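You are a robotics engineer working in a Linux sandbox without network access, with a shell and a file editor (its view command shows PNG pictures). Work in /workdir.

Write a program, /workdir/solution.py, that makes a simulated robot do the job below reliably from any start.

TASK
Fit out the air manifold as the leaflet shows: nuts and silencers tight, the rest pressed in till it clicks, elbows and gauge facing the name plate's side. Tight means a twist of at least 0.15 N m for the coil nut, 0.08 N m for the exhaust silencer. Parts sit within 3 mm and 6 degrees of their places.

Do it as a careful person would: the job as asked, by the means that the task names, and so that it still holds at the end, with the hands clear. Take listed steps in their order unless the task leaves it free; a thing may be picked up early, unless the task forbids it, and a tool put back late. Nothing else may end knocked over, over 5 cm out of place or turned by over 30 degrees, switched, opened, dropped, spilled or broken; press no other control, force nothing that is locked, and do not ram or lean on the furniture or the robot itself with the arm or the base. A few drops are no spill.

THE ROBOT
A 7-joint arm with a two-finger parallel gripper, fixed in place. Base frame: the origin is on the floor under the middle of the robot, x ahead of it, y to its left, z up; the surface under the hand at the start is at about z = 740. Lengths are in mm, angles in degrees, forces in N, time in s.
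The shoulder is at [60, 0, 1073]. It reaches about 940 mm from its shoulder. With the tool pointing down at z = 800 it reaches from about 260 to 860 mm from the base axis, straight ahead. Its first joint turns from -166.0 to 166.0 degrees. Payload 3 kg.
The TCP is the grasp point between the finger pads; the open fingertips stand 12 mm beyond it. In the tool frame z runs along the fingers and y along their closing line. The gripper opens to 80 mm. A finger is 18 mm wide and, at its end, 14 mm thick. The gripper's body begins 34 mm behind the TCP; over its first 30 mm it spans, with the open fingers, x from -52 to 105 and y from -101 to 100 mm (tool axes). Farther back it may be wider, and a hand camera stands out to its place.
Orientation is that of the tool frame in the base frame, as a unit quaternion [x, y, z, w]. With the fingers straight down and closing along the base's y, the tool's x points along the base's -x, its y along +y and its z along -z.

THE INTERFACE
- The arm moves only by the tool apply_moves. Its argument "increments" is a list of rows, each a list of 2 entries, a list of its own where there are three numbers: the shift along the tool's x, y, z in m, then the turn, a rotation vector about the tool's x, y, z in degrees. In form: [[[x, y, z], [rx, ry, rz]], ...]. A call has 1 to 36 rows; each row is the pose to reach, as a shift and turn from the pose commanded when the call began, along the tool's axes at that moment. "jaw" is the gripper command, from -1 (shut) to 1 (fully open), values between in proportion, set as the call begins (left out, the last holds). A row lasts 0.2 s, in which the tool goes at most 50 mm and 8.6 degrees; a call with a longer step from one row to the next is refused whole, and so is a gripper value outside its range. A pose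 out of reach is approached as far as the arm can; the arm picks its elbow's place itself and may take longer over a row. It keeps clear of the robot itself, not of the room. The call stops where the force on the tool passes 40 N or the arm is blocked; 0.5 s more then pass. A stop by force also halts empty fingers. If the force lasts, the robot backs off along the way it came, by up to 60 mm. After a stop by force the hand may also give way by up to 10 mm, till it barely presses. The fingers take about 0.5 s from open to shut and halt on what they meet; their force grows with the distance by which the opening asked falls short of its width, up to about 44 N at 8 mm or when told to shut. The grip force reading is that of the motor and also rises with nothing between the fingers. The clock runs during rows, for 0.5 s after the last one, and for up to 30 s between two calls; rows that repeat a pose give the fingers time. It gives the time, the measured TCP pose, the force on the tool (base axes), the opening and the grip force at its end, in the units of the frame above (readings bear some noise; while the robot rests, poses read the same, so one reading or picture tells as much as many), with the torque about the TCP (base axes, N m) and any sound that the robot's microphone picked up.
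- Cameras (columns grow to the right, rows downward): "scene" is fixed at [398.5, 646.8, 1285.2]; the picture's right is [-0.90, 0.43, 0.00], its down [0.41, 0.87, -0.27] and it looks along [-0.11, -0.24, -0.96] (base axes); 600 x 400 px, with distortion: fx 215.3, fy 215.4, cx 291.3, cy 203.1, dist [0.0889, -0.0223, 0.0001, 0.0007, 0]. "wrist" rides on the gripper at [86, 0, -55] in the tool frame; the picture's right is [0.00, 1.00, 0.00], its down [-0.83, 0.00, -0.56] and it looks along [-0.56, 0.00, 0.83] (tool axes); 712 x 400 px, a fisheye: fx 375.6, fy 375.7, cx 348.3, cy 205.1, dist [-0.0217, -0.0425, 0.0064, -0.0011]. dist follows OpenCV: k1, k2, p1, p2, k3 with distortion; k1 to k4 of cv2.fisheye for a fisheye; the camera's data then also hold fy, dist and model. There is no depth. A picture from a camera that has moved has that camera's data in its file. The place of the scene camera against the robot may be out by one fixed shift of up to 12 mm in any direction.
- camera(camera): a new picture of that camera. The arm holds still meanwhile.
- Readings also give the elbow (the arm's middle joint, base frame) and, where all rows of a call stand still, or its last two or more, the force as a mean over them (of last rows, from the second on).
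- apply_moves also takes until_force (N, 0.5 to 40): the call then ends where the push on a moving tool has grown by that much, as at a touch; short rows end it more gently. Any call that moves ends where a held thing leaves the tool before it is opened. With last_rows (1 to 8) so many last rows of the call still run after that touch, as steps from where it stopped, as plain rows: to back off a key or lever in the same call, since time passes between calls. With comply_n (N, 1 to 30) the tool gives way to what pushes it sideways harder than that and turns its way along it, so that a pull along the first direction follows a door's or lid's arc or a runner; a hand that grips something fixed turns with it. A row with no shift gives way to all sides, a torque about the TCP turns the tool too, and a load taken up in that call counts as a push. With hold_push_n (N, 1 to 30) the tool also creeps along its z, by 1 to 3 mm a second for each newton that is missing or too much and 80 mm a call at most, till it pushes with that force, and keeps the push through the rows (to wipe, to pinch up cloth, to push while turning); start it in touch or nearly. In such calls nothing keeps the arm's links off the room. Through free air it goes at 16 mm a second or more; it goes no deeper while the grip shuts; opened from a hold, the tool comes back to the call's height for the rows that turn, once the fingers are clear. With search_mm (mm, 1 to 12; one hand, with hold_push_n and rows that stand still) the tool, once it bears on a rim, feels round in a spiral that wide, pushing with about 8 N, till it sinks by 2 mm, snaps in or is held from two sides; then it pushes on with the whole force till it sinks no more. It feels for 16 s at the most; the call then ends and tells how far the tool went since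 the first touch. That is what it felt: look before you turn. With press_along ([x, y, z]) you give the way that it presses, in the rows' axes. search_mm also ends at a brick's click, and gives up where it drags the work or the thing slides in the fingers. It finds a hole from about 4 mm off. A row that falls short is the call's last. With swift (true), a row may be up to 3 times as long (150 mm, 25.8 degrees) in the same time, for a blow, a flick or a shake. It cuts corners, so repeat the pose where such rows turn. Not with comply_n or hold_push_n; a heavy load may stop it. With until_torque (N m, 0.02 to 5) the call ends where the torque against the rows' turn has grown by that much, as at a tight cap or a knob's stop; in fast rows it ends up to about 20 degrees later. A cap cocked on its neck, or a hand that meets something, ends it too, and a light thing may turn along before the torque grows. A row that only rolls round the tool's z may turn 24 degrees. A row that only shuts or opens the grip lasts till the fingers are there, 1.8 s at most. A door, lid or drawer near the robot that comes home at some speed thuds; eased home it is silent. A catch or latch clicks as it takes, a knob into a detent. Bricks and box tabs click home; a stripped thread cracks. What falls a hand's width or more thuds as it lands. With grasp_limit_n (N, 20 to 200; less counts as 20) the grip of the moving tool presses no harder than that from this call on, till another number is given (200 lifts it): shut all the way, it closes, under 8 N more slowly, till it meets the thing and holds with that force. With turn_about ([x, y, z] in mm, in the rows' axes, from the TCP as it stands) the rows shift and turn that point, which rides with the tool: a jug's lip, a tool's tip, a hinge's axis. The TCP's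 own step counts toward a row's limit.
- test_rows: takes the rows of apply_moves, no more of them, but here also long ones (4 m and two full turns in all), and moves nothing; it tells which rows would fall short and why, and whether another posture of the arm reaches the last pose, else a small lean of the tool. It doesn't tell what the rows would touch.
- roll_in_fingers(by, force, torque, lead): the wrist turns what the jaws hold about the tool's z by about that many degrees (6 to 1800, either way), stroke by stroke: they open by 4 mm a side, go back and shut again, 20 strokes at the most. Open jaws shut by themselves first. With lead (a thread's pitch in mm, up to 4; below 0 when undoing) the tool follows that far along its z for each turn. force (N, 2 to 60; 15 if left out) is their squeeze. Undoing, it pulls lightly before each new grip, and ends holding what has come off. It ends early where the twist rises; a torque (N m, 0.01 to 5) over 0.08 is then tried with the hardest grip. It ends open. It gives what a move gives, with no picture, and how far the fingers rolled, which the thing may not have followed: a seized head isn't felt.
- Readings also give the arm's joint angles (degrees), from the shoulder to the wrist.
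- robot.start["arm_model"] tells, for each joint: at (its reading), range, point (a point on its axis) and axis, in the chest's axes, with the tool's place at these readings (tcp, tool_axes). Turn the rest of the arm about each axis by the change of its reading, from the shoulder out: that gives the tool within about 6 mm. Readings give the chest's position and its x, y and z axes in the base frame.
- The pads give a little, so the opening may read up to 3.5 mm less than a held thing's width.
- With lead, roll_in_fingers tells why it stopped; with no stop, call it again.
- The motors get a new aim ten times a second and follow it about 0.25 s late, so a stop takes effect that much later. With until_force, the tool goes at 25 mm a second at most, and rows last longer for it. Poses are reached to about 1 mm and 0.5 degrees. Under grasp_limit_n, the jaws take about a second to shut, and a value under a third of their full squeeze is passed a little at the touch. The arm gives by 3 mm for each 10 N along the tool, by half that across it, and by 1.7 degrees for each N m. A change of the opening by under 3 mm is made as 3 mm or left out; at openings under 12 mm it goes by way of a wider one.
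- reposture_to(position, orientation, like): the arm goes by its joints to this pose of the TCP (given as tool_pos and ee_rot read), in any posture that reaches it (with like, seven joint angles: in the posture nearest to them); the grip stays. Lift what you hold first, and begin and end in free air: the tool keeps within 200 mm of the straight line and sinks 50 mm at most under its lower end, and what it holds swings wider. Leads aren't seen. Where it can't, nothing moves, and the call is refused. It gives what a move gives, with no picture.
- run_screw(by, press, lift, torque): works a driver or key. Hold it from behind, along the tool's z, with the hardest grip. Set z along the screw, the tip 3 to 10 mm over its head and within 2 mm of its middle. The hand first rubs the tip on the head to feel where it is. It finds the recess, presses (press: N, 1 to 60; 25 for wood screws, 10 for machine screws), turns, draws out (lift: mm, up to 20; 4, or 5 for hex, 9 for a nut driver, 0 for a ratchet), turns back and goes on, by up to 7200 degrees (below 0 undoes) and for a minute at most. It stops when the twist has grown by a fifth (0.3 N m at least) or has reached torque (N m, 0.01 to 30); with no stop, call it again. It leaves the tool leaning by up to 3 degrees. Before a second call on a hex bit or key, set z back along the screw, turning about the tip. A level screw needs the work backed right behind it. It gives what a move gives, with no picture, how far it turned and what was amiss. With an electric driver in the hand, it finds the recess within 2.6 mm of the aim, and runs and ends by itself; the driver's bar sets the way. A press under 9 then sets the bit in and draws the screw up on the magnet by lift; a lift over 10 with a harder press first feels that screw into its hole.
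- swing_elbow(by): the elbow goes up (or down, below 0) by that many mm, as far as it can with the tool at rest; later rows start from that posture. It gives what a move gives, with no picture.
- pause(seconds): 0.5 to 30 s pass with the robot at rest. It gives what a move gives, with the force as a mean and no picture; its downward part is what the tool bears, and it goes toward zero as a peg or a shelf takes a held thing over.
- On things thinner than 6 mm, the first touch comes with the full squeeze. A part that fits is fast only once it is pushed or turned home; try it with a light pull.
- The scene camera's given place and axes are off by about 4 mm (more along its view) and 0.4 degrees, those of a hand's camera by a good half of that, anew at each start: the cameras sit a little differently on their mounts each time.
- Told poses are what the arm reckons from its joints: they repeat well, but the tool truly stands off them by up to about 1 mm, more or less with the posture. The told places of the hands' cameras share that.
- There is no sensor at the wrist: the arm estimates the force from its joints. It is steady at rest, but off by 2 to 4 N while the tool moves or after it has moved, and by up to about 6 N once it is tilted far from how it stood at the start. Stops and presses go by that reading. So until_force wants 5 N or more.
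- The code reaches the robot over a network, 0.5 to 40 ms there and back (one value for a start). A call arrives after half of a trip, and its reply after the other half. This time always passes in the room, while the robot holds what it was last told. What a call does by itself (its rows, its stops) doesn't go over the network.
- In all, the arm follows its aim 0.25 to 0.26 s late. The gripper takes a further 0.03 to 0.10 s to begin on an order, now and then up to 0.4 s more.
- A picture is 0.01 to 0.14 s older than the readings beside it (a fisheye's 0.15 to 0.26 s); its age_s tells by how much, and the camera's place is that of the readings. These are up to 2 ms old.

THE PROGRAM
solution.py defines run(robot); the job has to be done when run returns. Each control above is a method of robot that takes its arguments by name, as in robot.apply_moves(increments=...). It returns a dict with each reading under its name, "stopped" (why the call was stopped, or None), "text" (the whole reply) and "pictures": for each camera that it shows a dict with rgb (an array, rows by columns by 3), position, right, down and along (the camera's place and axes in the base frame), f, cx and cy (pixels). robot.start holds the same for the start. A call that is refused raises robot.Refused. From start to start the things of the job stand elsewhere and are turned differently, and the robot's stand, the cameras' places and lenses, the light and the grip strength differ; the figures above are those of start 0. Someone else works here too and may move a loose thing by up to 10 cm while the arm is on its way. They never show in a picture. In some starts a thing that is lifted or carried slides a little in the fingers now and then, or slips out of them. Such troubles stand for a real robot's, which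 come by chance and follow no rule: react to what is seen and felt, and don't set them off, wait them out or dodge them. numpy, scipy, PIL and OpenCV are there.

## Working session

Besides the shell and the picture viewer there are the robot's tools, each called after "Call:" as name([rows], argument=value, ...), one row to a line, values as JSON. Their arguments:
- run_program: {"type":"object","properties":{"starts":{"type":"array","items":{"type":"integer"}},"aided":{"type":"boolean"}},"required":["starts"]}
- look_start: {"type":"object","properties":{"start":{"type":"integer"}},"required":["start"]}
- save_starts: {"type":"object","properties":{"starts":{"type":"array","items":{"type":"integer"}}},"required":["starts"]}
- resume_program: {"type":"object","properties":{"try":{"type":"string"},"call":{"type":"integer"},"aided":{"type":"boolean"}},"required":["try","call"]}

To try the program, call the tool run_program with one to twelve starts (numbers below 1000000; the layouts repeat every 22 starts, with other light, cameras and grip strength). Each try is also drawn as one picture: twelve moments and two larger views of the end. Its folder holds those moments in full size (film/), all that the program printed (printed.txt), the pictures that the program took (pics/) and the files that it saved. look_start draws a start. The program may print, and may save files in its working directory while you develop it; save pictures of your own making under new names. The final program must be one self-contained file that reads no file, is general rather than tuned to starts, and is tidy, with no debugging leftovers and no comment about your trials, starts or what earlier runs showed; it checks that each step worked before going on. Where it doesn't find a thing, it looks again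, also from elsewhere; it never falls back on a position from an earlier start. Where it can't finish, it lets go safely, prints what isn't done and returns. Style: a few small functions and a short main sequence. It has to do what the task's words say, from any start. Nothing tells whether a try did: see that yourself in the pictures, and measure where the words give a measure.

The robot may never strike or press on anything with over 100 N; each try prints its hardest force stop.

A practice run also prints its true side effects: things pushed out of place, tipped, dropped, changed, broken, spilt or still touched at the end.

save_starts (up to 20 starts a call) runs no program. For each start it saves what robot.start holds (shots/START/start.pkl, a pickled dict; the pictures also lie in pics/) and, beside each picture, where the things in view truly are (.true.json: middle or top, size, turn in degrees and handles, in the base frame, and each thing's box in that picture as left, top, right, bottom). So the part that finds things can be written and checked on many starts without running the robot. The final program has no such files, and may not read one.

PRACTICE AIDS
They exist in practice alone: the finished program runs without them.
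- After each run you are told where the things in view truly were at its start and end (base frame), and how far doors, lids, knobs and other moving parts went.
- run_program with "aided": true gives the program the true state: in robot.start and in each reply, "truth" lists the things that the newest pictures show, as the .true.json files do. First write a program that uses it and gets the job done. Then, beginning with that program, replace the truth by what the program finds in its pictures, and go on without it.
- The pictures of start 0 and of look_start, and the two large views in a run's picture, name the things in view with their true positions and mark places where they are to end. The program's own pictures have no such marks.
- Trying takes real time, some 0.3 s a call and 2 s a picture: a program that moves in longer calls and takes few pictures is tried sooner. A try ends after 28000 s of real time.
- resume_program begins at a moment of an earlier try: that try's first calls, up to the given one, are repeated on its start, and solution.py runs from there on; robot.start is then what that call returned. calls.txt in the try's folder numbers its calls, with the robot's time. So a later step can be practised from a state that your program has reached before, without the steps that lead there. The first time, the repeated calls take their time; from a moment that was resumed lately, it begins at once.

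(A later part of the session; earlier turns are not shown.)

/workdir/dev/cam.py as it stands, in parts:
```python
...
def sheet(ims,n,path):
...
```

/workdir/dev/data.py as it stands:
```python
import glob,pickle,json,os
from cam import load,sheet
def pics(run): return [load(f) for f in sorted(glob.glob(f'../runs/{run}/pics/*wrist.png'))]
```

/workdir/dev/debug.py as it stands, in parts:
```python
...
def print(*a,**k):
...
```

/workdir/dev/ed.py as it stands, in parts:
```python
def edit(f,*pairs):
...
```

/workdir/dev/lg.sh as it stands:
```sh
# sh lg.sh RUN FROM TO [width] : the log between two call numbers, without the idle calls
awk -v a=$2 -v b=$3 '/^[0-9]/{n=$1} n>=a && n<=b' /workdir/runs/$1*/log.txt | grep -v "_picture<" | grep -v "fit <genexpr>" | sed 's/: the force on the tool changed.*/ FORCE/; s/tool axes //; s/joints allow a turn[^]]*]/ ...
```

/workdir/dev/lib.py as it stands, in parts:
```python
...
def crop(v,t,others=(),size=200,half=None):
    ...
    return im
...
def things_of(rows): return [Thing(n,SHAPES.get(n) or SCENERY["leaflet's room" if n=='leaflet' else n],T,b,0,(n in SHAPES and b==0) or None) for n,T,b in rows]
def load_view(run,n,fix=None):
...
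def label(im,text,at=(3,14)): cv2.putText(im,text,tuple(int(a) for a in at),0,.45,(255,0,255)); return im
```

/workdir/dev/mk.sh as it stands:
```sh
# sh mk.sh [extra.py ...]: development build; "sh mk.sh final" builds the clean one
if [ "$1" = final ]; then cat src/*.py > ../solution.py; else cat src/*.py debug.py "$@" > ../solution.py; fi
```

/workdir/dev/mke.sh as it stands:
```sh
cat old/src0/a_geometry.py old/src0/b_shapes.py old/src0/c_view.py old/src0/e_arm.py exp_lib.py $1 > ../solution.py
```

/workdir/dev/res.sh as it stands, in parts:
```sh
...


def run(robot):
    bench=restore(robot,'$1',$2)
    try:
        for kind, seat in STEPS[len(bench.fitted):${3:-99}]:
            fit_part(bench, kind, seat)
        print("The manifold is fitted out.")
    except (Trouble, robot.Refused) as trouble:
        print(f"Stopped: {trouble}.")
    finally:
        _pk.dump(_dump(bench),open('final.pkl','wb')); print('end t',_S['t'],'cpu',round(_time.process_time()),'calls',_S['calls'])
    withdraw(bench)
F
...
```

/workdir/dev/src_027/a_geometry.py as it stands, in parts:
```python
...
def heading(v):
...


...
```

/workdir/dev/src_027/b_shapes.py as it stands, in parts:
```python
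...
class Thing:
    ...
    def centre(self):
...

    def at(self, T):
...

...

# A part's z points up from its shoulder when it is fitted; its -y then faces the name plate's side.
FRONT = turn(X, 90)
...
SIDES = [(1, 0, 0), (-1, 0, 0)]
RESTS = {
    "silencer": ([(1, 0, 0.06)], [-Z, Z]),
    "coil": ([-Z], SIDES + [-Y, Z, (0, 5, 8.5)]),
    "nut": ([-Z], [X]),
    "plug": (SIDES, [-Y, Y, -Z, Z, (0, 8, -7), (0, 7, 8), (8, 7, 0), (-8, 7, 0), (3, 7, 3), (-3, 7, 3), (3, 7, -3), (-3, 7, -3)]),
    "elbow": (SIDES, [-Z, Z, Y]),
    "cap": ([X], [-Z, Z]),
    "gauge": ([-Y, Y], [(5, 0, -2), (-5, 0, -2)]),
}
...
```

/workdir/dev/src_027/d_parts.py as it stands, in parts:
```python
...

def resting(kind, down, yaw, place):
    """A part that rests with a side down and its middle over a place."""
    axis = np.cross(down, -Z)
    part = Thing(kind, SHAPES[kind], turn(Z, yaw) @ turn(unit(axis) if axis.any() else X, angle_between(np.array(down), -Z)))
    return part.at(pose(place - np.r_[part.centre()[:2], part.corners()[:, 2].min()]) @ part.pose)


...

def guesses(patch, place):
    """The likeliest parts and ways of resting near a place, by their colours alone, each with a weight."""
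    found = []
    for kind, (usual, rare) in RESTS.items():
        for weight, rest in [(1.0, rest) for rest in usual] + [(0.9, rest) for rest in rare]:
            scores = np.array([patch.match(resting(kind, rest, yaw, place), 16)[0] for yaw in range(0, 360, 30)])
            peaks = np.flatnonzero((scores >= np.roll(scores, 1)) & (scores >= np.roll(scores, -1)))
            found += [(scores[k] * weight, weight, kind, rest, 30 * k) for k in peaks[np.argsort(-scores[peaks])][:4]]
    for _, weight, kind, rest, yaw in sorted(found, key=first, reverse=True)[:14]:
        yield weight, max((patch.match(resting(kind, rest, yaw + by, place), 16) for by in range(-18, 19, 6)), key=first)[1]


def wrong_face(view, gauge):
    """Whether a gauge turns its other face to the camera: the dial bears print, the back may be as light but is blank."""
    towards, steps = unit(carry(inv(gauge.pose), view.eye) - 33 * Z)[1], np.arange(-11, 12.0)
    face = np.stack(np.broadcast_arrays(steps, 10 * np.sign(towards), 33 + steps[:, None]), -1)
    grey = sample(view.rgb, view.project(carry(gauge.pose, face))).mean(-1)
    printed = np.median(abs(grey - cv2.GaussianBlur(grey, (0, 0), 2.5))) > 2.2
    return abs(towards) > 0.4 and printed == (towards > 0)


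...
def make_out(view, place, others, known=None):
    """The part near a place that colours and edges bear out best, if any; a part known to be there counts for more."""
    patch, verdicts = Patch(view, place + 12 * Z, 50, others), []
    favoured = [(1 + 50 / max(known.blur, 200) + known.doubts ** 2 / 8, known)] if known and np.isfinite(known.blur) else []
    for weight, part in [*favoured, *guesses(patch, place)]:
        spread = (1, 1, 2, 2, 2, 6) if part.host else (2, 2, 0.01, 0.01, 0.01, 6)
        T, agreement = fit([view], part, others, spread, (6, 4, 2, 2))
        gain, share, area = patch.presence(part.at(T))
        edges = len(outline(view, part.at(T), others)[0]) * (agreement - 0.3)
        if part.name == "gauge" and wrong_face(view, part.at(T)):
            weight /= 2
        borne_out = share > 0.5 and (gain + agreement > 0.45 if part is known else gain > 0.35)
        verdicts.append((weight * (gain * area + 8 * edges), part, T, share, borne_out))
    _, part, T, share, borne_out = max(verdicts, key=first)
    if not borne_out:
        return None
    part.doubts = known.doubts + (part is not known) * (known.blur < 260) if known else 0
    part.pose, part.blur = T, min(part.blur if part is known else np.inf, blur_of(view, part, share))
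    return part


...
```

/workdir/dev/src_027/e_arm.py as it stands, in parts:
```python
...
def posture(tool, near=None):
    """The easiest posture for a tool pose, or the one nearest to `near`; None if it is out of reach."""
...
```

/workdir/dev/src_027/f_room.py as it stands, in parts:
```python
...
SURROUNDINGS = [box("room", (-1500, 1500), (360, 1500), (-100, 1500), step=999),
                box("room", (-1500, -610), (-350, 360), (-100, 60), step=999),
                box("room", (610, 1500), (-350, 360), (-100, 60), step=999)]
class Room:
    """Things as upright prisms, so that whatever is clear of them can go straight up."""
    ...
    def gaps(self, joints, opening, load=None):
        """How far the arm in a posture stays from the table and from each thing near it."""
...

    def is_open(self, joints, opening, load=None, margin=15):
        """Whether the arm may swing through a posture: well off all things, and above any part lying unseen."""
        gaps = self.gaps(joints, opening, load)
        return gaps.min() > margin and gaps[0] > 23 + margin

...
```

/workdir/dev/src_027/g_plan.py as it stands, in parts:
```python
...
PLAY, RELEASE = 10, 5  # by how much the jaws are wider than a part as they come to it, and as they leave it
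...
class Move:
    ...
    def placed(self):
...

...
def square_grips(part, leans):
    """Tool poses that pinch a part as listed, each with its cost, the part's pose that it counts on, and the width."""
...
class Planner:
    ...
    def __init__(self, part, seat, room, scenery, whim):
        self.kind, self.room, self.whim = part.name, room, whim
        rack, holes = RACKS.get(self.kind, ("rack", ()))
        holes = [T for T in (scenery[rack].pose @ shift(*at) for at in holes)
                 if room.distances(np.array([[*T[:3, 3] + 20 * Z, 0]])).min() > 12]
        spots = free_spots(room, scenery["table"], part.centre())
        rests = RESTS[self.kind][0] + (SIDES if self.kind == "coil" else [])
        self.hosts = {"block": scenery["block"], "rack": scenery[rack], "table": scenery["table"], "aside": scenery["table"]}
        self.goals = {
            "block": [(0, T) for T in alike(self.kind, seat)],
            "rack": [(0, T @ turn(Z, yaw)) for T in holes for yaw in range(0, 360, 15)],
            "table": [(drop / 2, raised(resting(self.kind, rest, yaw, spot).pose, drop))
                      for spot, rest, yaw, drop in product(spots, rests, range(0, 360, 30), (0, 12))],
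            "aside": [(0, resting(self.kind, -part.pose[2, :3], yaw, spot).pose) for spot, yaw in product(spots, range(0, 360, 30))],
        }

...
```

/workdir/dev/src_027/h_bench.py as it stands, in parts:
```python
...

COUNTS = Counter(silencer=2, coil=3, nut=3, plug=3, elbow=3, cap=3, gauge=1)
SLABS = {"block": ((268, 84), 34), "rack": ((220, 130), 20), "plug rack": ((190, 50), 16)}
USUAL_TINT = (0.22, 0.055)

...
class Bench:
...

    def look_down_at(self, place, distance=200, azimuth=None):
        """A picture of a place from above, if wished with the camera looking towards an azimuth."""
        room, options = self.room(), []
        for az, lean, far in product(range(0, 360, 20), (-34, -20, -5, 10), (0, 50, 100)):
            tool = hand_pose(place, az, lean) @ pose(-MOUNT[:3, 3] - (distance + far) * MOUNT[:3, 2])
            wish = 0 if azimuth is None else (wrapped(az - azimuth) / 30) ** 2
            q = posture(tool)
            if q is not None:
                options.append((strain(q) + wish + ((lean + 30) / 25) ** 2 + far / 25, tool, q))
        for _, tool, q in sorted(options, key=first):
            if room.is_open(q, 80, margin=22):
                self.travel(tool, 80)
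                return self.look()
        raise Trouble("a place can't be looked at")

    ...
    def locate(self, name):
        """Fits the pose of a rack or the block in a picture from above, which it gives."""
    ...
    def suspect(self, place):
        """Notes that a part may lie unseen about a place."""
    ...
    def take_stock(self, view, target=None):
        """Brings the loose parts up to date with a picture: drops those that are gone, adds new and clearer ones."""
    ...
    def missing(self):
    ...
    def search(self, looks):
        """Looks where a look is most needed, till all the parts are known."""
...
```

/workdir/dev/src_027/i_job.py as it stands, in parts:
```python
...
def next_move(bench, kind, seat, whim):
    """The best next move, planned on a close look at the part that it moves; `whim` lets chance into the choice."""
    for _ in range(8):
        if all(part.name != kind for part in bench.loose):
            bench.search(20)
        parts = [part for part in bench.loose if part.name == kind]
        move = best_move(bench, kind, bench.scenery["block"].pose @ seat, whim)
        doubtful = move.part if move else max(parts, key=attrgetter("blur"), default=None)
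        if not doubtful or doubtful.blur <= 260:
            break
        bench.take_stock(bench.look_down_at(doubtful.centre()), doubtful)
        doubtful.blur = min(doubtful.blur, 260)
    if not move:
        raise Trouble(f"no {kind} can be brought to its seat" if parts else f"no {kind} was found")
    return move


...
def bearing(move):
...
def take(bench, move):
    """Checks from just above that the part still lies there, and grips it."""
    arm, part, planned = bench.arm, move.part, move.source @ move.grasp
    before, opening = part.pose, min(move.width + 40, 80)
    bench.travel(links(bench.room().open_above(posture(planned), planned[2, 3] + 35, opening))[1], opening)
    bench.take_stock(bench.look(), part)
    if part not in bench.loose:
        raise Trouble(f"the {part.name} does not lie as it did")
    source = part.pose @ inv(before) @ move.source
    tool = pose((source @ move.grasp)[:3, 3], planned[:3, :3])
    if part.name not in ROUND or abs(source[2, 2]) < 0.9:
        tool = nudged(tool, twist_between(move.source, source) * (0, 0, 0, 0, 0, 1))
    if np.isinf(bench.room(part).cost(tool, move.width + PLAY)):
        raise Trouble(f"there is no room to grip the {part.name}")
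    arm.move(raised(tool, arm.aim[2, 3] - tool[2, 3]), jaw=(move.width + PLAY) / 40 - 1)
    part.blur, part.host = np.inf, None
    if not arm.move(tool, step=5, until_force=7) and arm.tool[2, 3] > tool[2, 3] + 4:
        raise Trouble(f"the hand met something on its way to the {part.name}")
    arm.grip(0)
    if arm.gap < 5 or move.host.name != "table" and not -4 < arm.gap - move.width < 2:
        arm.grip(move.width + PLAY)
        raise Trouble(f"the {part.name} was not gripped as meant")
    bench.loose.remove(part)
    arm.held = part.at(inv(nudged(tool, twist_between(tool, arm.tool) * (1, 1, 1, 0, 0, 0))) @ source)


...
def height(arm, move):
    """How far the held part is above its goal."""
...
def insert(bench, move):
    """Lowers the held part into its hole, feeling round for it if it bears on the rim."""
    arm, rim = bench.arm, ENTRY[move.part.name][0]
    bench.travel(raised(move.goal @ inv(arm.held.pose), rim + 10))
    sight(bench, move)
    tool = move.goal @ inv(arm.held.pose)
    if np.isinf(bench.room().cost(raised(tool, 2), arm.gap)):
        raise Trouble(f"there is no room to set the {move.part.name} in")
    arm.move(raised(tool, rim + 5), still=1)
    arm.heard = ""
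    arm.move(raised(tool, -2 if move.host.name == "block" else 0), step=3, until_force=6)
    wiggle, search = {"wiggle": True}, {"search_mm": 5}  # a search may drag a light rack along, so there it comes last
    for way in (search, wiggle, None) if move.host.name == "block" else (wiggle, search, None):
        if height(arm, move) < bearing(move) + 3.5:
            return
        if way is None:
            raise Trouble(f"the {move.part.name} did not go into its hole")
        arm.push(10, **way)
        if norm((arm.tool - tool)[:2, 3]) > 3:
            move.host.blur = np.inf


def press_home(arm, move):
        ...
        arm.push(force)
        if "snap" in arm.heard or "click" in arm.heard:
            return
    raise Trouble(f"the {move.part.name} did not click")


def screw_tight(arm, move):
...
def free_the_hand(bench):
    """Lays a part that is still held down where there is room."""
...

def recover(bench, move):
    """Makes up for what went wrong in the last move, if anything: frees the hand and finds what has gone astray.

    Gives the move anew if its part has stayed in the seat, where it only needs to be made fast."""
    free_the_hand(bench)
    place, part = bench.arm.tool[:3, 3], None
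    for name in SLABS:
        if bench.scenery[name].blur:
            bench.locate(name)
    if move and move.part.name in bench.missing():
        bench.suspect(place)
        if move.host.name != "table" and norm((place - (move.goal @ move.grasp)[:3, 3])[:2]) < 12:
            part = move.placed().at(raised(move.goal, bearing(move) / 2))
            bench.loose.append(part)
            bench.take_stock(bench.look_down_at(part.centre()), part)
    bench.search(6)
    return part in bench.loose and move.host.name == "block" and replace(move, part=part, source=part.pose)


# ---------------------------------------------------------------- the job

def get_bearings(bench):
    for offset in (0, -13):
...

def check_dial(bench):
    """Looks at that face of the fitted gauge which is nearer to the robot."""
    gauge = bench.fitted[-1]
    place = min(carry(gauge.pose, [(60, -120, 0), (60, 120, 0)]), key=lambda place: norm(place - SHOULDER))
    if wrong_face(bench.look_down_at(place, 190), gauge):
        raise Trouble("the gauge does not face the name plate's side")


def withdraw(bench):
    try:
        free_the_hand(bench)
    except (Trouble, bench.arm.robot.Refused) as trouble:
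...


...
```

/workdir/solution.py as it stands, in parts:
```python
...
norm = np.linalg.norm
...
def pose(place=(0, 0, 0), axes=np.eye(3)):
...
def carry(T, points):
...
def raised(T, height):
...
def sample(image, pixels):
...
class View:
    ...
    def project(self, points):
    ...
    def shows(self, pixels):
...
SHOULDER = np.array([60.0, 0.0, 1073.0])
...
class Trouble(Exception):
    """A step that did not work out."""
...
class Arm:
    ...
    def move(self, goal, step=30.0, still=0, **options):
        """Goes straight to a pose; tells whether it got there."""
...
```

View /tmp/a.png

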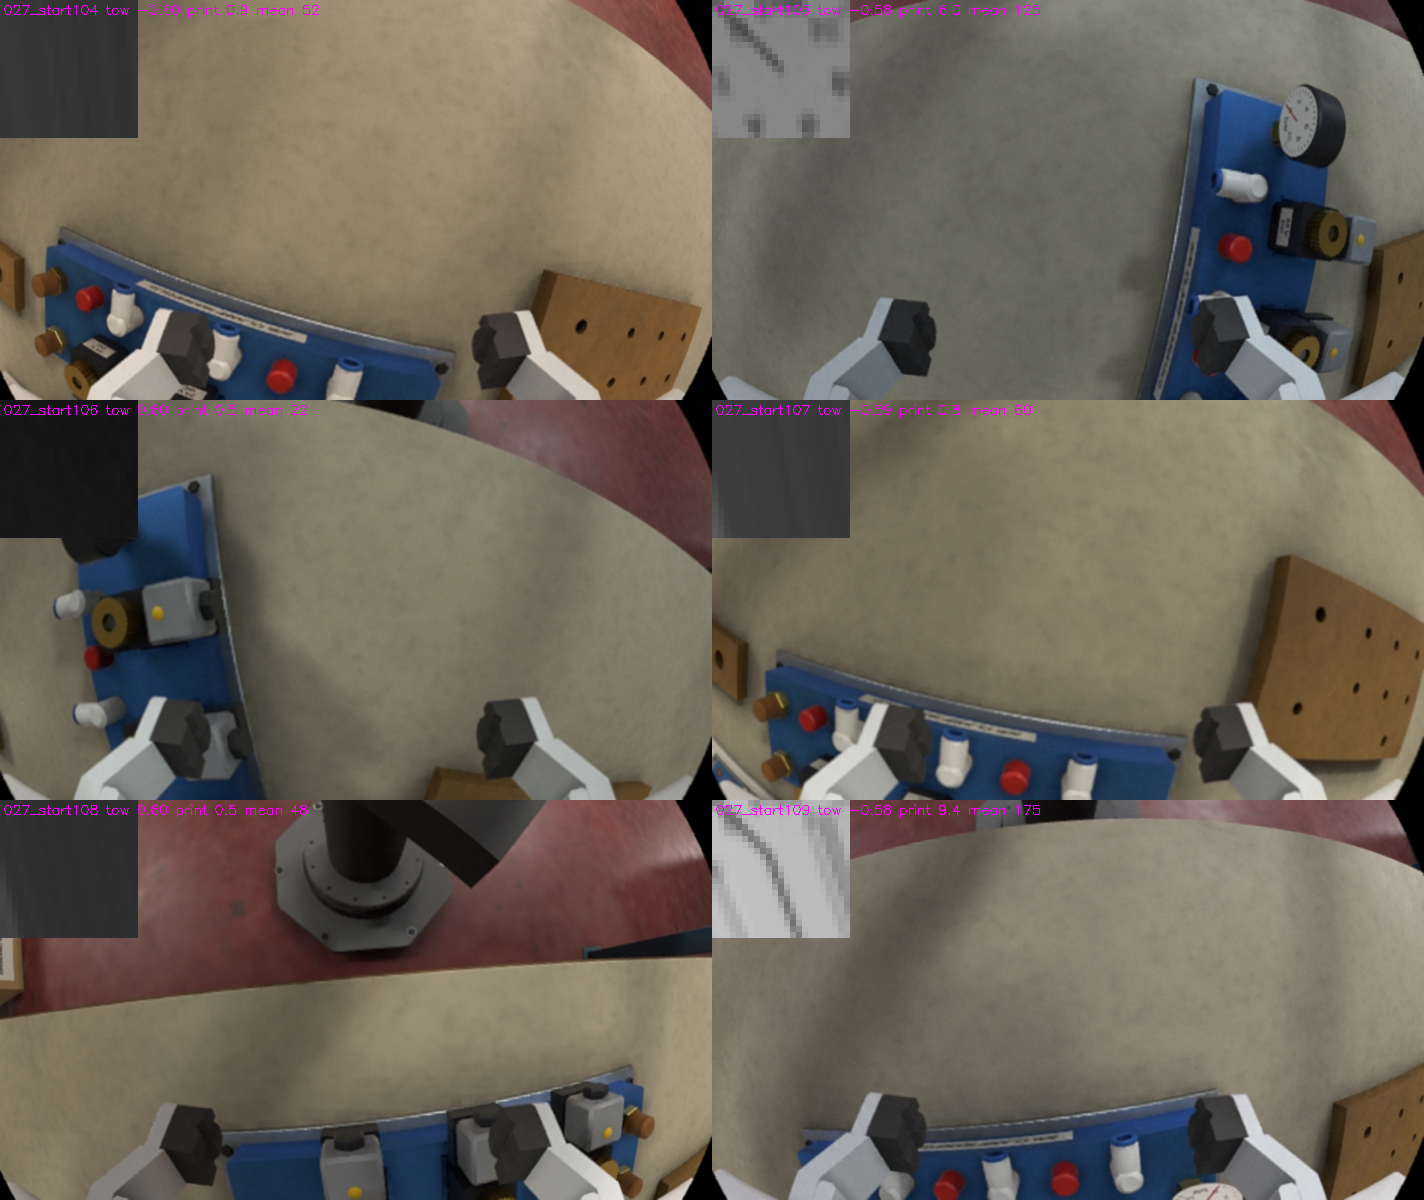

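```bash
cd /workdir/dev; R=027_start108; python3 t_crop.py $R:1059:277,622,776 $R:1064:277,622,776 $R:1068:277,622,776 $R:1072:277,622,776 $R:1081:279,633,810 $R:1092:111,495,755 $R:1222:111,495,755 $R:1226:111,495,755 $R:1230:111,495,755 $R:1234:111,495,755 $R:1242:156,665,800 $R:1252:156,665,780 $R:1261:423,245,815 $R:1285:460,378,750 $R:1305:500,480,750
```

```text
(no output)
```

View /tmp/a.png

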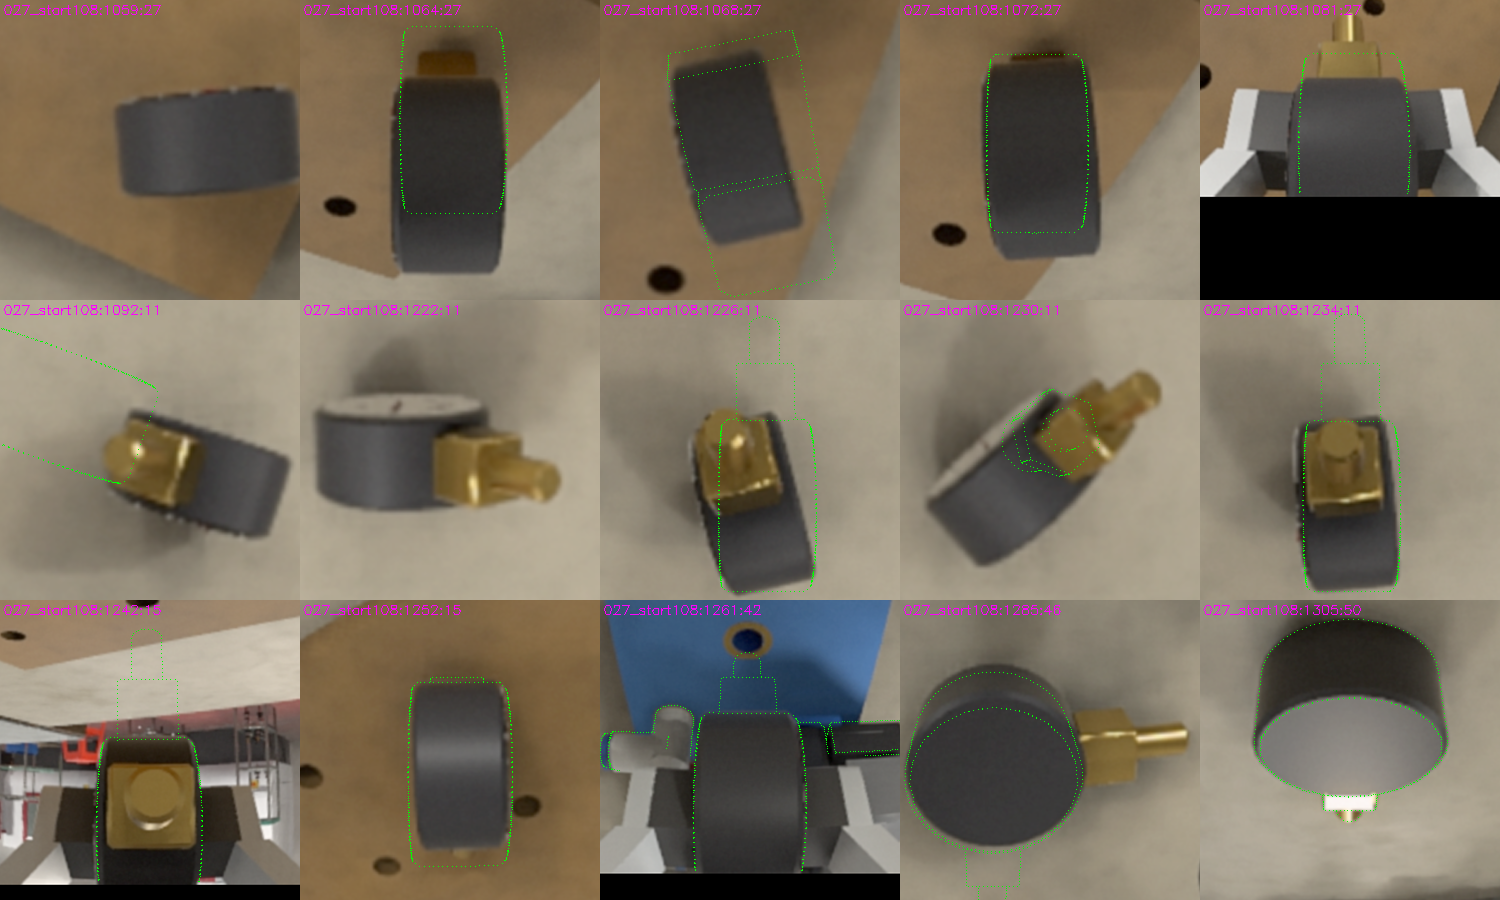

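```bash
cd /workdir/dev; sh lg.sh 027_start108 1262 1279 230; cat > /tmp/t1.py <<'F'
import sys; sys.path.insert(0,'/workdir/dev')
from lib import *
run='027_start108'
for n in (1305,1326):
    v,d=load_view(run,n); st=d['state']
    sc=things_of(st['scenery']); L=things_of(st['loose']); F=things_of(st['fitted'])
    part=[p for p in L if p.name=='gauge'][0]
    room=Room(sc+F+[p for p in L if p is not part]+[Thing("room", SURROUNDINGS, sc[0].pose)])
    for tool,cost,source,width in square_grips(part,(20,)):
        q=posture(tool)
        print(n,tool[:3,3],round(heading(-tool[:3,0])),width,None if q is None else (q,room.gaps(q,width+PLAY).round(2)[:1],room.gaps(q,width+PLAY)[1:].min()))
F
python3 /tmp/t1.py; grep -c "no room to grip" ../runs/02[367]*/log.txt; cat x_restore.py
```

```text
1262 t2931.2 move<insert<seat_part [423.7, 245.9, 832.5] F[0.6, 0.7, 0.1] gap 20.0 q7 -109 
1263 t2932.2 move<insert<seat_part [423.9, 246.0, 830.5] F[1.1, 0.8, 0.9] gap 20.0 q7 -109  | stopped in row 3 FORCE
1264 t2938.1 push<insert<seat_part [424.3, 249.0, 802.4] F[0.0, 0.7, 0.7] gap 20.0 q7 -105  | went: [0.3, 3.3, -27.9] | stopped in row 8: it sank and bears again, or is held from two sides
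1265 t2940.2 push<press_home<seat_part [424.4, 249.0, 802.3] F[-5.2, -2.4, 16.8] gap 20.0 q7 -105 
1266 t2942.3 push<press_home<seat_part [424.6, 249.0, 802.3] F[-8.4, -3.9, 26.7] gap 20.0 q7 -105 
1267 t2944.4 push<press_home<seat_part [424.7, 249.0, 802.2] F[-8.1, -3.7, 29.0] gap 20.0 q7 -105 
1268 t2946.5 push<press_home<seat_part [424.8, 249.0, 802.2] F[-9.1, -4.1, 29.0] gap 20.0 q7 -105 
1269 t2948.6 push<press_home<seat_part [425.0, 249.3, 802.2] F[-8.8, -4.0, 29.2] gap 20.0 q7 -105 
## Trying again: the gauge did not click.
1270 t2951.2 move<go_straight<travel [424.8, 249.1, 878.8] F[-0.2, 1.1, -0.7] gap 20.0 q7 -106 
1271 t2953.1 swing<<genexpr><travel [501.0, 395.2, 840.9] F[0.3, 1.0, -1.1] gap 20.0 q7 -114 
1272 t2954.8 move<go_straight<travel [501.7, 394.2, 810.3] F[0.4, -0.1, -2.5] gap 20.0 q7 -115 
1273 t2956.5 move<lay_down<free_the_hand [502.0, 395.2, 795.4] F[0.1, 0.6, -1.4] gap 20.0 q7 -115 
1274 t2957.4 move<grip<let_go [502.3, 395.4, 795.4] F[-1.7, 1.5, -1.2] gap 25.2 q7 -115  | stops so far: 1, the hardest at 40 N | stopped in row 1: the force on the tool passed its limit at 40 N (the readings are from after the st
1275 t2958.9 move<let_go<lay_down [501.7, 394.9, 840.4] F[1.1, 0.7, -0.6] gap 25.2 q7 -114  | stops so far: 1, the hardest at 40 N
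1276 t2960.3 move<grip<travel [501.9, 395.0, 840.4] F[1.2, 0.7, -0.4] gap 79.9 q7 -114  | stops so far: 1, the hardest at 40 N
1277 t2963.8 swing<<genexpr><travel [369.2, 352.1, 909.7] F[0.3, 0.9, -0.3] gap 79.9 q7 5 stops so far: 1, the hardest at 40 N
## picture 1279 look_down_at
1305 [513.3 487.8 756.4] -150 40.5 (array([  45. ,   57.1,    1.1,   74.8,    4.7,   67.5, -167. ]), array([2.]), np.float64(1.0819562511905474))
1305 [511.5 486.8 756.4] 30 40.5 (array([ 51.4,  44.8,  -5.8, 110.5, -18.6,   6.1,  36. ]), array([2.]), np.float64(53.52723488479921))
1326 [513.9 486.9 756.4] -149 40.5 (array([  44.1,   57.1,    2.3,   74.8,    3.4,   67.5, -167. ]), array([2.]), np.float64(1.129308526516695))
1326 [512.2 485.9 756.4] 31 40.5 (array([ 51.4,  44.8,  -5.8, 110.7, -17.2,   5.8,  34. ]), array([2.]), np.float64(52.924630365525786))
../runs/023_start92/log.txt:0
../runs/023_start93/log.txt:0
../runs/023_start94/log.txt:0
../runs/023_start95/log.txt:2
../runs/023_start96/log.txt:0
../runs/023_start97/log.txt:0
../runs/026_start100/log.txt:0
../runs/026_start101/log.txt:0
../runs/026_start102/log.txt:0
../runs/026_start103/log.txt:0
../runs/026_start98/log.txt:0
../runs/026_start99/log.txt:1
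../runs/027_start104/log.txt:0
../runs/027_start105/log.txt:1
../runs/027_start106/log.txt:0
../runs/027_start107/log.txt:0
../runs/027_start108/log.txt:2
../runs/027_start109/log.txt:2


def restore(robot,run,n):
    st=_pk.load(open(f'/workdir/runs/{run}/v{n:04d}.pkl','rb'))['state']
    th=lambda rows:[Thing(n,SHAPES.get(n) or SCENERY["leaflet's room" if n=='leaflet' else n],T,b) for n,T,b in rows]
    _S['calls']=n-1
    bench=Bench(Arm(robot))
    bench.scenery={t.name:t for t in th(st['scenery'])}; bench.fitted=th(st['fitted']); bench.loose=th(st['loose'])
    for t in bench.fitted+bench.loose:
        if t.blur==0 or t in bench.fitted: t.host=min((bench.scenery[n] for n in SLABS),key=lambda h:norm(h.pose[:3,3]-t.pose[:3,3])) if t in bench.loose else bench.scenery['block']
    bench.arm.held=(th(st['held'])+[None])[0]
    bench.fix,bench.tint,bench.spots,bench.doubt=st['fix'],st['tint'],st['spots'],st['doubt']
    return bench
```

```bash
cd /workdir/dev; cat ../runs/02[367]*/log.txt | grep "^## Trying" | sort | uniq -c | sort -rn
```

```text
      5 ## Trying again: the silencer was not gripped as meant.
      4 ## Trying again: the nut slipped out of the fingers.
      3 ## Trying again: there is no room to grip the gauge.
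      3 ## Trying again: the silencer does not lie as it did.
      3 ## Trying again: the gauge does not lie as it did.
      2 ## Trying again: there is no room to grip the plug.
      2 ## Trying again: the plug does not lie as it did.
      2 ## Trying again: the hand met something.
      2 ## Trying again: the elbow slipped out of the fingers.
      2 ## Trying again: the elbow does not lie as it did.
      2 ## Trying again: the coil slipped out of the fingers.
      2 ## Trying again: the cap was not gripped as meant.
      2 ## Trying again: the arm was stopped on its way.
      2 ## Trying again: the arm could not be swung over.
      1 ## Trying again: there is no room to grip the silencer.
      1 ## Trying again: there is no room to grip the elbow.
      1 ## Trying again: there is no room to grip the cap.
      1 ## Trying again: the silencer slipped out of the fingers.
      1 ## Trying again: the plug slipped out of the fingers.
      1 ## Trying again: the plug rack is not where it was.
      1 ## Trying again: the gauge slipped out of the fingers.
      1 ## Trying again: the gauge does not sit in the fingers as meant.
      1 ## Trying again: the gauge did not click.
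      1 ## Trying again: the elbow did not go into its hole.
      1 ## Trying again: the cap slipped out of the fingers.
      1 ## Trying again: no gauge was found.
```

```bash
cd /workdir/dev; cat > /tmp/e1.py <<'F'
import sys; sys.path.insert(0,'/workdir/dev')
from ed import edit
edit('b_shapes.py',
 ('''    "gauge": ([-Y, Y], [(5, 0, -2), (-5, 0, -2)]),''',
  '''    "gauge": ([-Y, Y], [(x, 0, z) for z in (-2, 0, 2.5, 6, 15) for x in (5, -5)] + [Z]),'''))
edit('d_parts.py',
 ('''def guesses(patch, place):
    """The likeliest parts and ways of resting near a place, by their colours alone, each with a weight."""
    found = []
    for kind, (usual, rare) in RESTS.items():
        for weight, rest in [(1.0, rest) for rest in usual] + [(0.9, rest) for rest in rare]:
''','''def guesses(patch, place, wanted):
    """The likeliest parts and ways of resting near a place, by their colours alone, each with a weight."""
    found = []
    for kind, (usual, rare) in RESTS.items():
        odds = 1.0 if kind in wanted else 0.7
        for weight, rest in [(odds, rest) for rest in usual] + [(0.9 * odds, rest) for rest in rare]:
'''),
 ('''    grey = sample(view.rgb, view.project(carry(gauge.pose, face))).mean(-1)
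''','''    pixels = view.project(carry(gauge.pose, face))
    grey = sample(view.rgb, pixels).mean(-1)
'''),
 ('''    return abs(towards) > 0.4 and printed == (towards > 0)''','''    return view.shows(pixels).all() and abs(towards) > 0.4 and printed == (towards > 0)'''),
 ('''    for weight, part in [*favoured, *guesses(patch, place)]:''',
  '''    wanted = COUNTS - Counter(thing.name for thing in others if thing.host and thing.host.name == "block")
    for weight, part in [*favoured, *guesses(patch, place, wanted)]:'''))
edit('h_bench.py',
 ('''COUNTS = Counter(silencer=2, coil=3, nut=3, plug=3, elbow=3, cap=3, gauge=1)
''',''),
 ('''    def look_down_at(self, place, distance=200, azimuth=None):
        """A picture of a place from above, if wished with the camera looking towards an azimuth."""''',
  '''    def look_down_at(self, place, distance=200, azimuth=None, slant=4):
        """A picture of a place from above, if wished with the camera looking towards an azimuth and at a slant."""'''),
 ('((lean + 30) / 25) ** 2','((lean + 34 - slant) / 25) ** 2'))
edit('b_shapes.py',
 ('''# A part's z points up''','''COUNTS = Counter(silencer=2, coil=3, nut=3, plug=3, elbow=3, cap=3, gauge=1)

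# A part's z points up'''))
edit('f_room.py',
 ('''    def is_open(self''','''    def admits(self, tool, opening):
        """Whether a tool pose can be had at all, however narrowly."""
        q = posture(tool)
        return q is not None and self.gaps(q, opening).min() > 0.3

    def is_open(self'''))
edit('g_plan.py',
 ('''        rests = RESTS[self.kind][0] + (SIDES if self.kind == "coil" else [])
''','''        usual, rare = RESTS[self.kind]
        rests = usual + (rare[:2] if self.kind in ("coil", "gauge") else [])
'''))
edit('i_job.py',
 ('if np.isinf(bench.room(part).cost(tool, move.width + PLAY)):','if not bench.room(part).admits(tool, move.width + PLAY):'),
 ('if np.isinf(bench.room().cost(raised(tool, 2), arm.gap)):','if not bench.room().admits(raised(tool, 2), arm.gap):'),
 ('''        if "snap" in arm.heard or "click" in arm.heard:
            return
''','''        if "snap" in arm.heard or "click" in arm.heard:
            return
        if height(arm, move) < -8:
            break
'''),
 (('def recover(bench, move):','\n\n# ---------------------------------------------------------------- the job'),
'''def recover(bench, move):
    """Makes up for what went wrong in the last move, if anything: frees the hand and finds what has gone astray.

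    Gives the move anew if its part has stayed in the seat, where it only needs to be made fast."""
    free_the_hand(bench)
    tool, part = bench.arm.tool, None
    for name in SLABS:
        if bench.scenery[name].blur:
            bench.locate(name)
    if move and move.part.name in bench.missing():
        bench.suspect(tool[:3, 3])
        ends = move.placed().at(raised(move.goal, bearing(move) / 2)), replace(move.part, pose=move.source, blur=SHARP)
        part = next((end for end in ends if norm((tool - end.pose @ move.grasp)[:2, 3]) < 12), None)
    if part:
        bench.loose.append(part)
        bench.take_stock(bench.look_down_at(part.centre()), part)
    bench.search(6)
    return part in bench.loose and part.host is bench.scenery["block"] and replace(move, part=part, source=part.pose)
'''),
 ('doubtful.blur <= 260','doubtful.blur <= SHARP'),('min(doubtful.blur, 260)','min(doubtful.blur, SHARP)'),
 (('def check_dial(bench):','\n\ndef withdraw'),
'''def check_dial(bench):
    """Looks at that face of the fitted gauge which is turned to the robot."""
    gauge = bench.fitted[-1]
    across = gauge.pose[:3, 1] * np.sign(gauge.pose[:3, 1] @ (gauge.centre() - SHOULDER))
    if wrong_face(bench.look_down_at(gauge.centre() + 25 * Z, 190, heading(across), slant=44), gauge):
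        raise Trouble("the gauge does not face the name plate's side")
'''))
edit('d_parts.py',
 ('(known.blur < 260)','(known.blur < SHARP)'),
 ('''def resting(kind''','''SHARP = 260  # from within this distance a part is made out well enough to plan on


def resting(kind'''))
F
python3 /tmp/e1.py; grep -n "260" src/*.py; sh res.sh 027_start108 1051; python3 -c "import ast;ast.parse(open('/workdir/solution.py').read())"; sed -n 1045,1060p ../runs/027_start108/calls.txt | cut -c1-150
```

```text
src/d_parts.py:3:SHARP = 260  # from within this distance a part is made out well enough to plan on
1045 2525.5 s apply_moves
1046 2526.9 s apply_moves
1047 2528.1 s apply_moves
1048 2530.1 s reposture_to
1049 2532.0 s apply_moves
1050 2533.0 s pause
1051 2533.0 s camera
1052 2536.0 s apply_moves
1053 2538.7 s apply_moves
1054 2539.6 s apply_moves
1055 2541.2 s apply_moves
1056 2542.6 s apply_moves
1057 2544.7 s reposture_to
1058 2545.7 s pause
1059 2545.7 s camera
1060 2553.1 s apply_moves
```

```bash
cd /workdir/dev; cat > /tmp/t2.py <<'F'
import sys; sys.path.insert(0,'/workdir/dev')
from lib import *
run='027_start108'
src=[p for p in things_of(load_view(run,1051)[1]['state']['loose']) if p.name=='gauge'][0]
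ims=[]
for n,place,known in [(1059,(279,633,760),1),(1064,(279,633,760),1),(1068,(279,633,760),1),(1072,(279,633,760),1),(1252,(153,666,760),0)]+[(n,(111,495,740),0) for n in (1092,1222,1226,1230,1234)]:
    v,d=load_view(run,n); st=d['state']
    sc=things_of(st['scenery']); F=[replace(t,host=sc[2]) for t in things_of(st['fitted'])]
    t0=time.time()
    p=make_out(v,np.array(place,float),sc+F,replace(src,blur=260,host=None) if known else None)
    print(n,p and (p.name,p.centre(),p.pose[2,:3].round(2),p.pose[:3,1]),round(time.time()-t0,1))
    if p: ims.append(label(crop(v,p,sc+F,300,None),f'{n}'))
sheet(ims,5,'/tmp/a.png')
F
python3 /tmp/t2.py
```

```text
1059 ('gauge', array([278.7, 632.9, 779.7]), array([ 0., -0.,  1.]), array([ 1. , -0.3, -0. ])) 1.7
1064 ('gauge', array([278.8, 632.8, 779.7]), array([ 0., -0.,  1.]), array([ 1. , -0.3, -0. ])) 1.8
1068 ('gauge', array([278.5, 632.9, 779.7]), array([ 0., -0.,  1.]), array([ 1. , -0.3, -0. ])) 1.8
1072 ('gauge', array([278.7, 633.3, 779.7]), array([ 0., -0.,  1.]), array([ 1. , -0.3, -0. ])) 1.8
1252 ('gauge', array([171.1, 672.1, 775.7]), array([ 0.9, -0. ,  0.4]), array([-0.3,  1. , -0. ])) 1.7
1092 ('gauge', array([108.7, 498.1, 770.4]), array([ 0.6, -0. , -0.8]), array([ 0.5,  0.9, -0. ])) 1.6
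1222 ('gauge', array([108.3, 498.6, 770.4]), array([ 0.6,  0. , -0.8]), array([0.5, 0.9, 0. ])) 1.8
1226 ('gauge', array([108.9, 498.2, 770.4]), array([ 0.6,  0. , -0.8]), array([0.5, 0.9, 0. ])) 1.7
1230 ('gauge', array([106.1, 499.6, 770.4]), array([ 0.6,  0. , -0.8]), array([0.5, 0.9, 0. ])) 1.8
1234 ('gauge', array([108.6, 498.1, 770.4]), array([-0.6, -0. , -0.8]), array([-0.5, -0.9, -0. ])) 1.6
```

View /tmp/a.png

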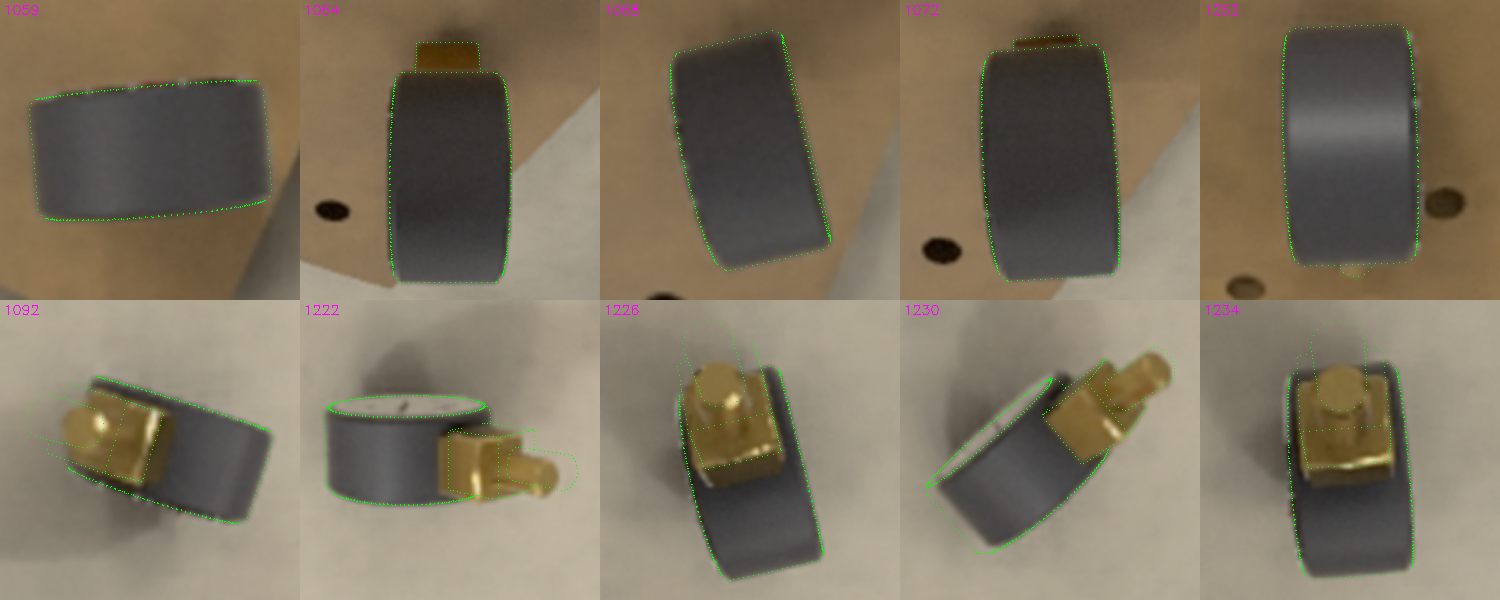

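```bash
cd /workdir/dev; sed -i 's/^        print("The manifold is fitted out.")/        if len(bench.fitted)==len(STEPS): check_dial(bench)\n&/' res.sh; sh res.sh 027_start108 1051; tail -16 ../solution.py
```

```text
    bench.fix,bench.tint,bench.spots,bench.doubt=st['fix'],st['tint'],st['spots'],st['doubt']
    return bench


def run(robot):
    bench=restore(robot,'027_start108',1051)
    try:
        for kind, seat in STEPS[len(bench.fitted):99]:
            fit_part(bench, kind, seat)
        if len(bench.fitted)==len(STEPS): check_dial(bench)
        print("The manifold is fitted out.")
    except (Trouble, robot.Refused) as trouble:
        print(f"Stopped: {trouble}.")
    finally:
        _pk.dump(_dump(bench),open('final.pkl','wb')); print('end t',_S['t'],'cpu',round(_time.process_time()),'calls',_S['calls'])
    withdraw(bench)
```

Call:
resume_program(try="027_start108", call=1050)

```text
start 108: the program ran to its end; ended at 2580 s after 35 calls; force stops 0; side effects: none; picture: runs/028_start108/film.png
truly, at the start (base frame, mm): manifold block middle [340.0, 329.0, 777.0], turned 136.0 degrees; solenoid coil middle [748.0, 111.0, 756.0], turned 19.0 degrees; solenoid coil middle [701.0, 42.0, 756.0], turned 104.0 degrees; solenoid coil middle [603.0, 208.0, 756.0], turned -133.0 degrees; coil nut middle [386.0, 449.0, 746.0], turned -94.0 degrees; coil plug middle [458.0, 484.0, 753.0], turned -114.0 degrees; elbow fitting middle [168.0, 510.0, 747.0], turned -82.0 degrees; blanking cap middle [370.0, 574.0, 747.0], turned -92.0 degrees; coil nut middle [593.0, 141.0, 746.0], turned -170.0 degrees; coil plug middle [603.0, 455.0, 753.0], turned 43.0 degrees; elbow fitting middle [328.0, 481.0, 747.0], turned -32.0 degrees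; blanking cap middle [481.0, 596.0, 747.0], turned -113.0 degrees; coil nut middle [839.0, 242.0, 746.0], turned 128.0 degrees; coil plug middle [476.0, 95.0, 753.0], turned -88.0 degrees; elbow fitting middle [103.0, 847.0, 747.0], turned -35.0 degrees; blanking cap middle [64.0, 483.0, 747.0], turned -4.0 degrees
truly, at the end (base frame, mm): manifold block middle [338.0, 326.0, 777.0], turned 136.0 degrees; solenoid coil middle [272.0, 349.0, 790.0], turned 137.0 degrees; solenoid coil middle [365.0, 261.0, 790.0], turned 137.0 degrees; solenoid coil middle [318.0, 305.0, 790.0], turned 136.0 degrees; coil nut middle [375.0, 272.0, 812.0], turned -136.0 degrees; coil plug middle [259.0, 335.0, 798.0], turned 136.0 degrees; elbow fitting middle [373.0, 340.0, 779.0], turned 136.0 degrees; blanking cap middle [391.0, 312.0, 775.0], turned -23.0 degrees; coil nut middle [328.0, 316.0, 812.0], turned -62.0 degrees; coil plug middle [351.0, 247.0, 798.0], turned 136.0 degrees; elbow fitting middle [327.0, 384.0, 779.0], turned 137.0 degrees; blanking cap middle [298.0, 400.0, 775.0], turned 86.0 degrees; coil nut middle [282.0, 360.0, 812.0], turned 96.0 degrees; coil plug middle [304.0, 291.0, 798.0], turned 137.0 degrees; elbow fitting middle [419.0, 296.0, 779.0], turned 137.0 degrees; blanking cap middle [344.0, 356.0, 775.0], turned 18.0 degrees
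Trying again: the gauge slipped out of the fingers.
The manifold is fitted out.
end t 2579.3 cpu 9 calls 1085
```

```bash
cd /workdir/dev; grep "^##" ../runs/028_start108/log.txt | cut -c1-170; python3 t_dial.py 028
```

```text
## MOVE gauge [279.1 633.  779.7] -> block [422.9 245.4 773.1] w 20 lean 0 0 cost 0.3 cpu 2
## picture 1053 take
##   make_out gauge [279.1 633.  760.1] -> ('same', array([-0.9, -0.8,  1.3,  1. , -0.1,  0.1]))
## Trying again: the gauge slipped out of the fingers.
## picture 1061 look_down_at
## MOVE gauge [278.1 633.  779.7] -> block [422.9 245.4 773.1] w 20 lean 0 0 cost 0.6 cpu 6
## picture 1065 take
##   make_out gauge [278.1 633.  760.1] -> ('same', array([-0.1, -0.4,  0. ,  0. , -0. , -0.4]))
## picture 1073 sight
##   fit sight gauge tool axes [ 1.  -0.1 -1.8] [ 0.3 -0.   0.1] agree 0.49
##   fit sight gauge tool axes [ 0.2 -0.1 -1.7] [ 0.3 -1.5  0. ] agree 0.53
##   fit sight gauge tool axes [ 0.5 -0.1 -4.8] [ 0.1 -0.2  0.3] agree 0.49
##   fit sight gauge tool axes [ 1.  -0.2  1.6] [0.4 0.1 0.1] agree 0.54
##   fit sight gauge tool axes [ 3.5  0.2 -2.3] [ 0.3  1.4 -0.6] agree 0.19
##   fit sight block tool axes [-0.1 -0.4 -0.5] [ 0.  -0.1 -0.1] agree 0.52
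## picture 1080 seat_part
##   fit seat_part gauge tool axes [ 0.4  0.3 -2.5] [-0.2 -1.2  0. ] agree 0.54
##   presence seat_part gauge [0.71, 0.99]
## picture 1084 look_down_at
## The manifold is fitted out.
## end t 2579.3 cpu 9 calls 1085
028_start108 0.46 0.42 29.0 207.0
```

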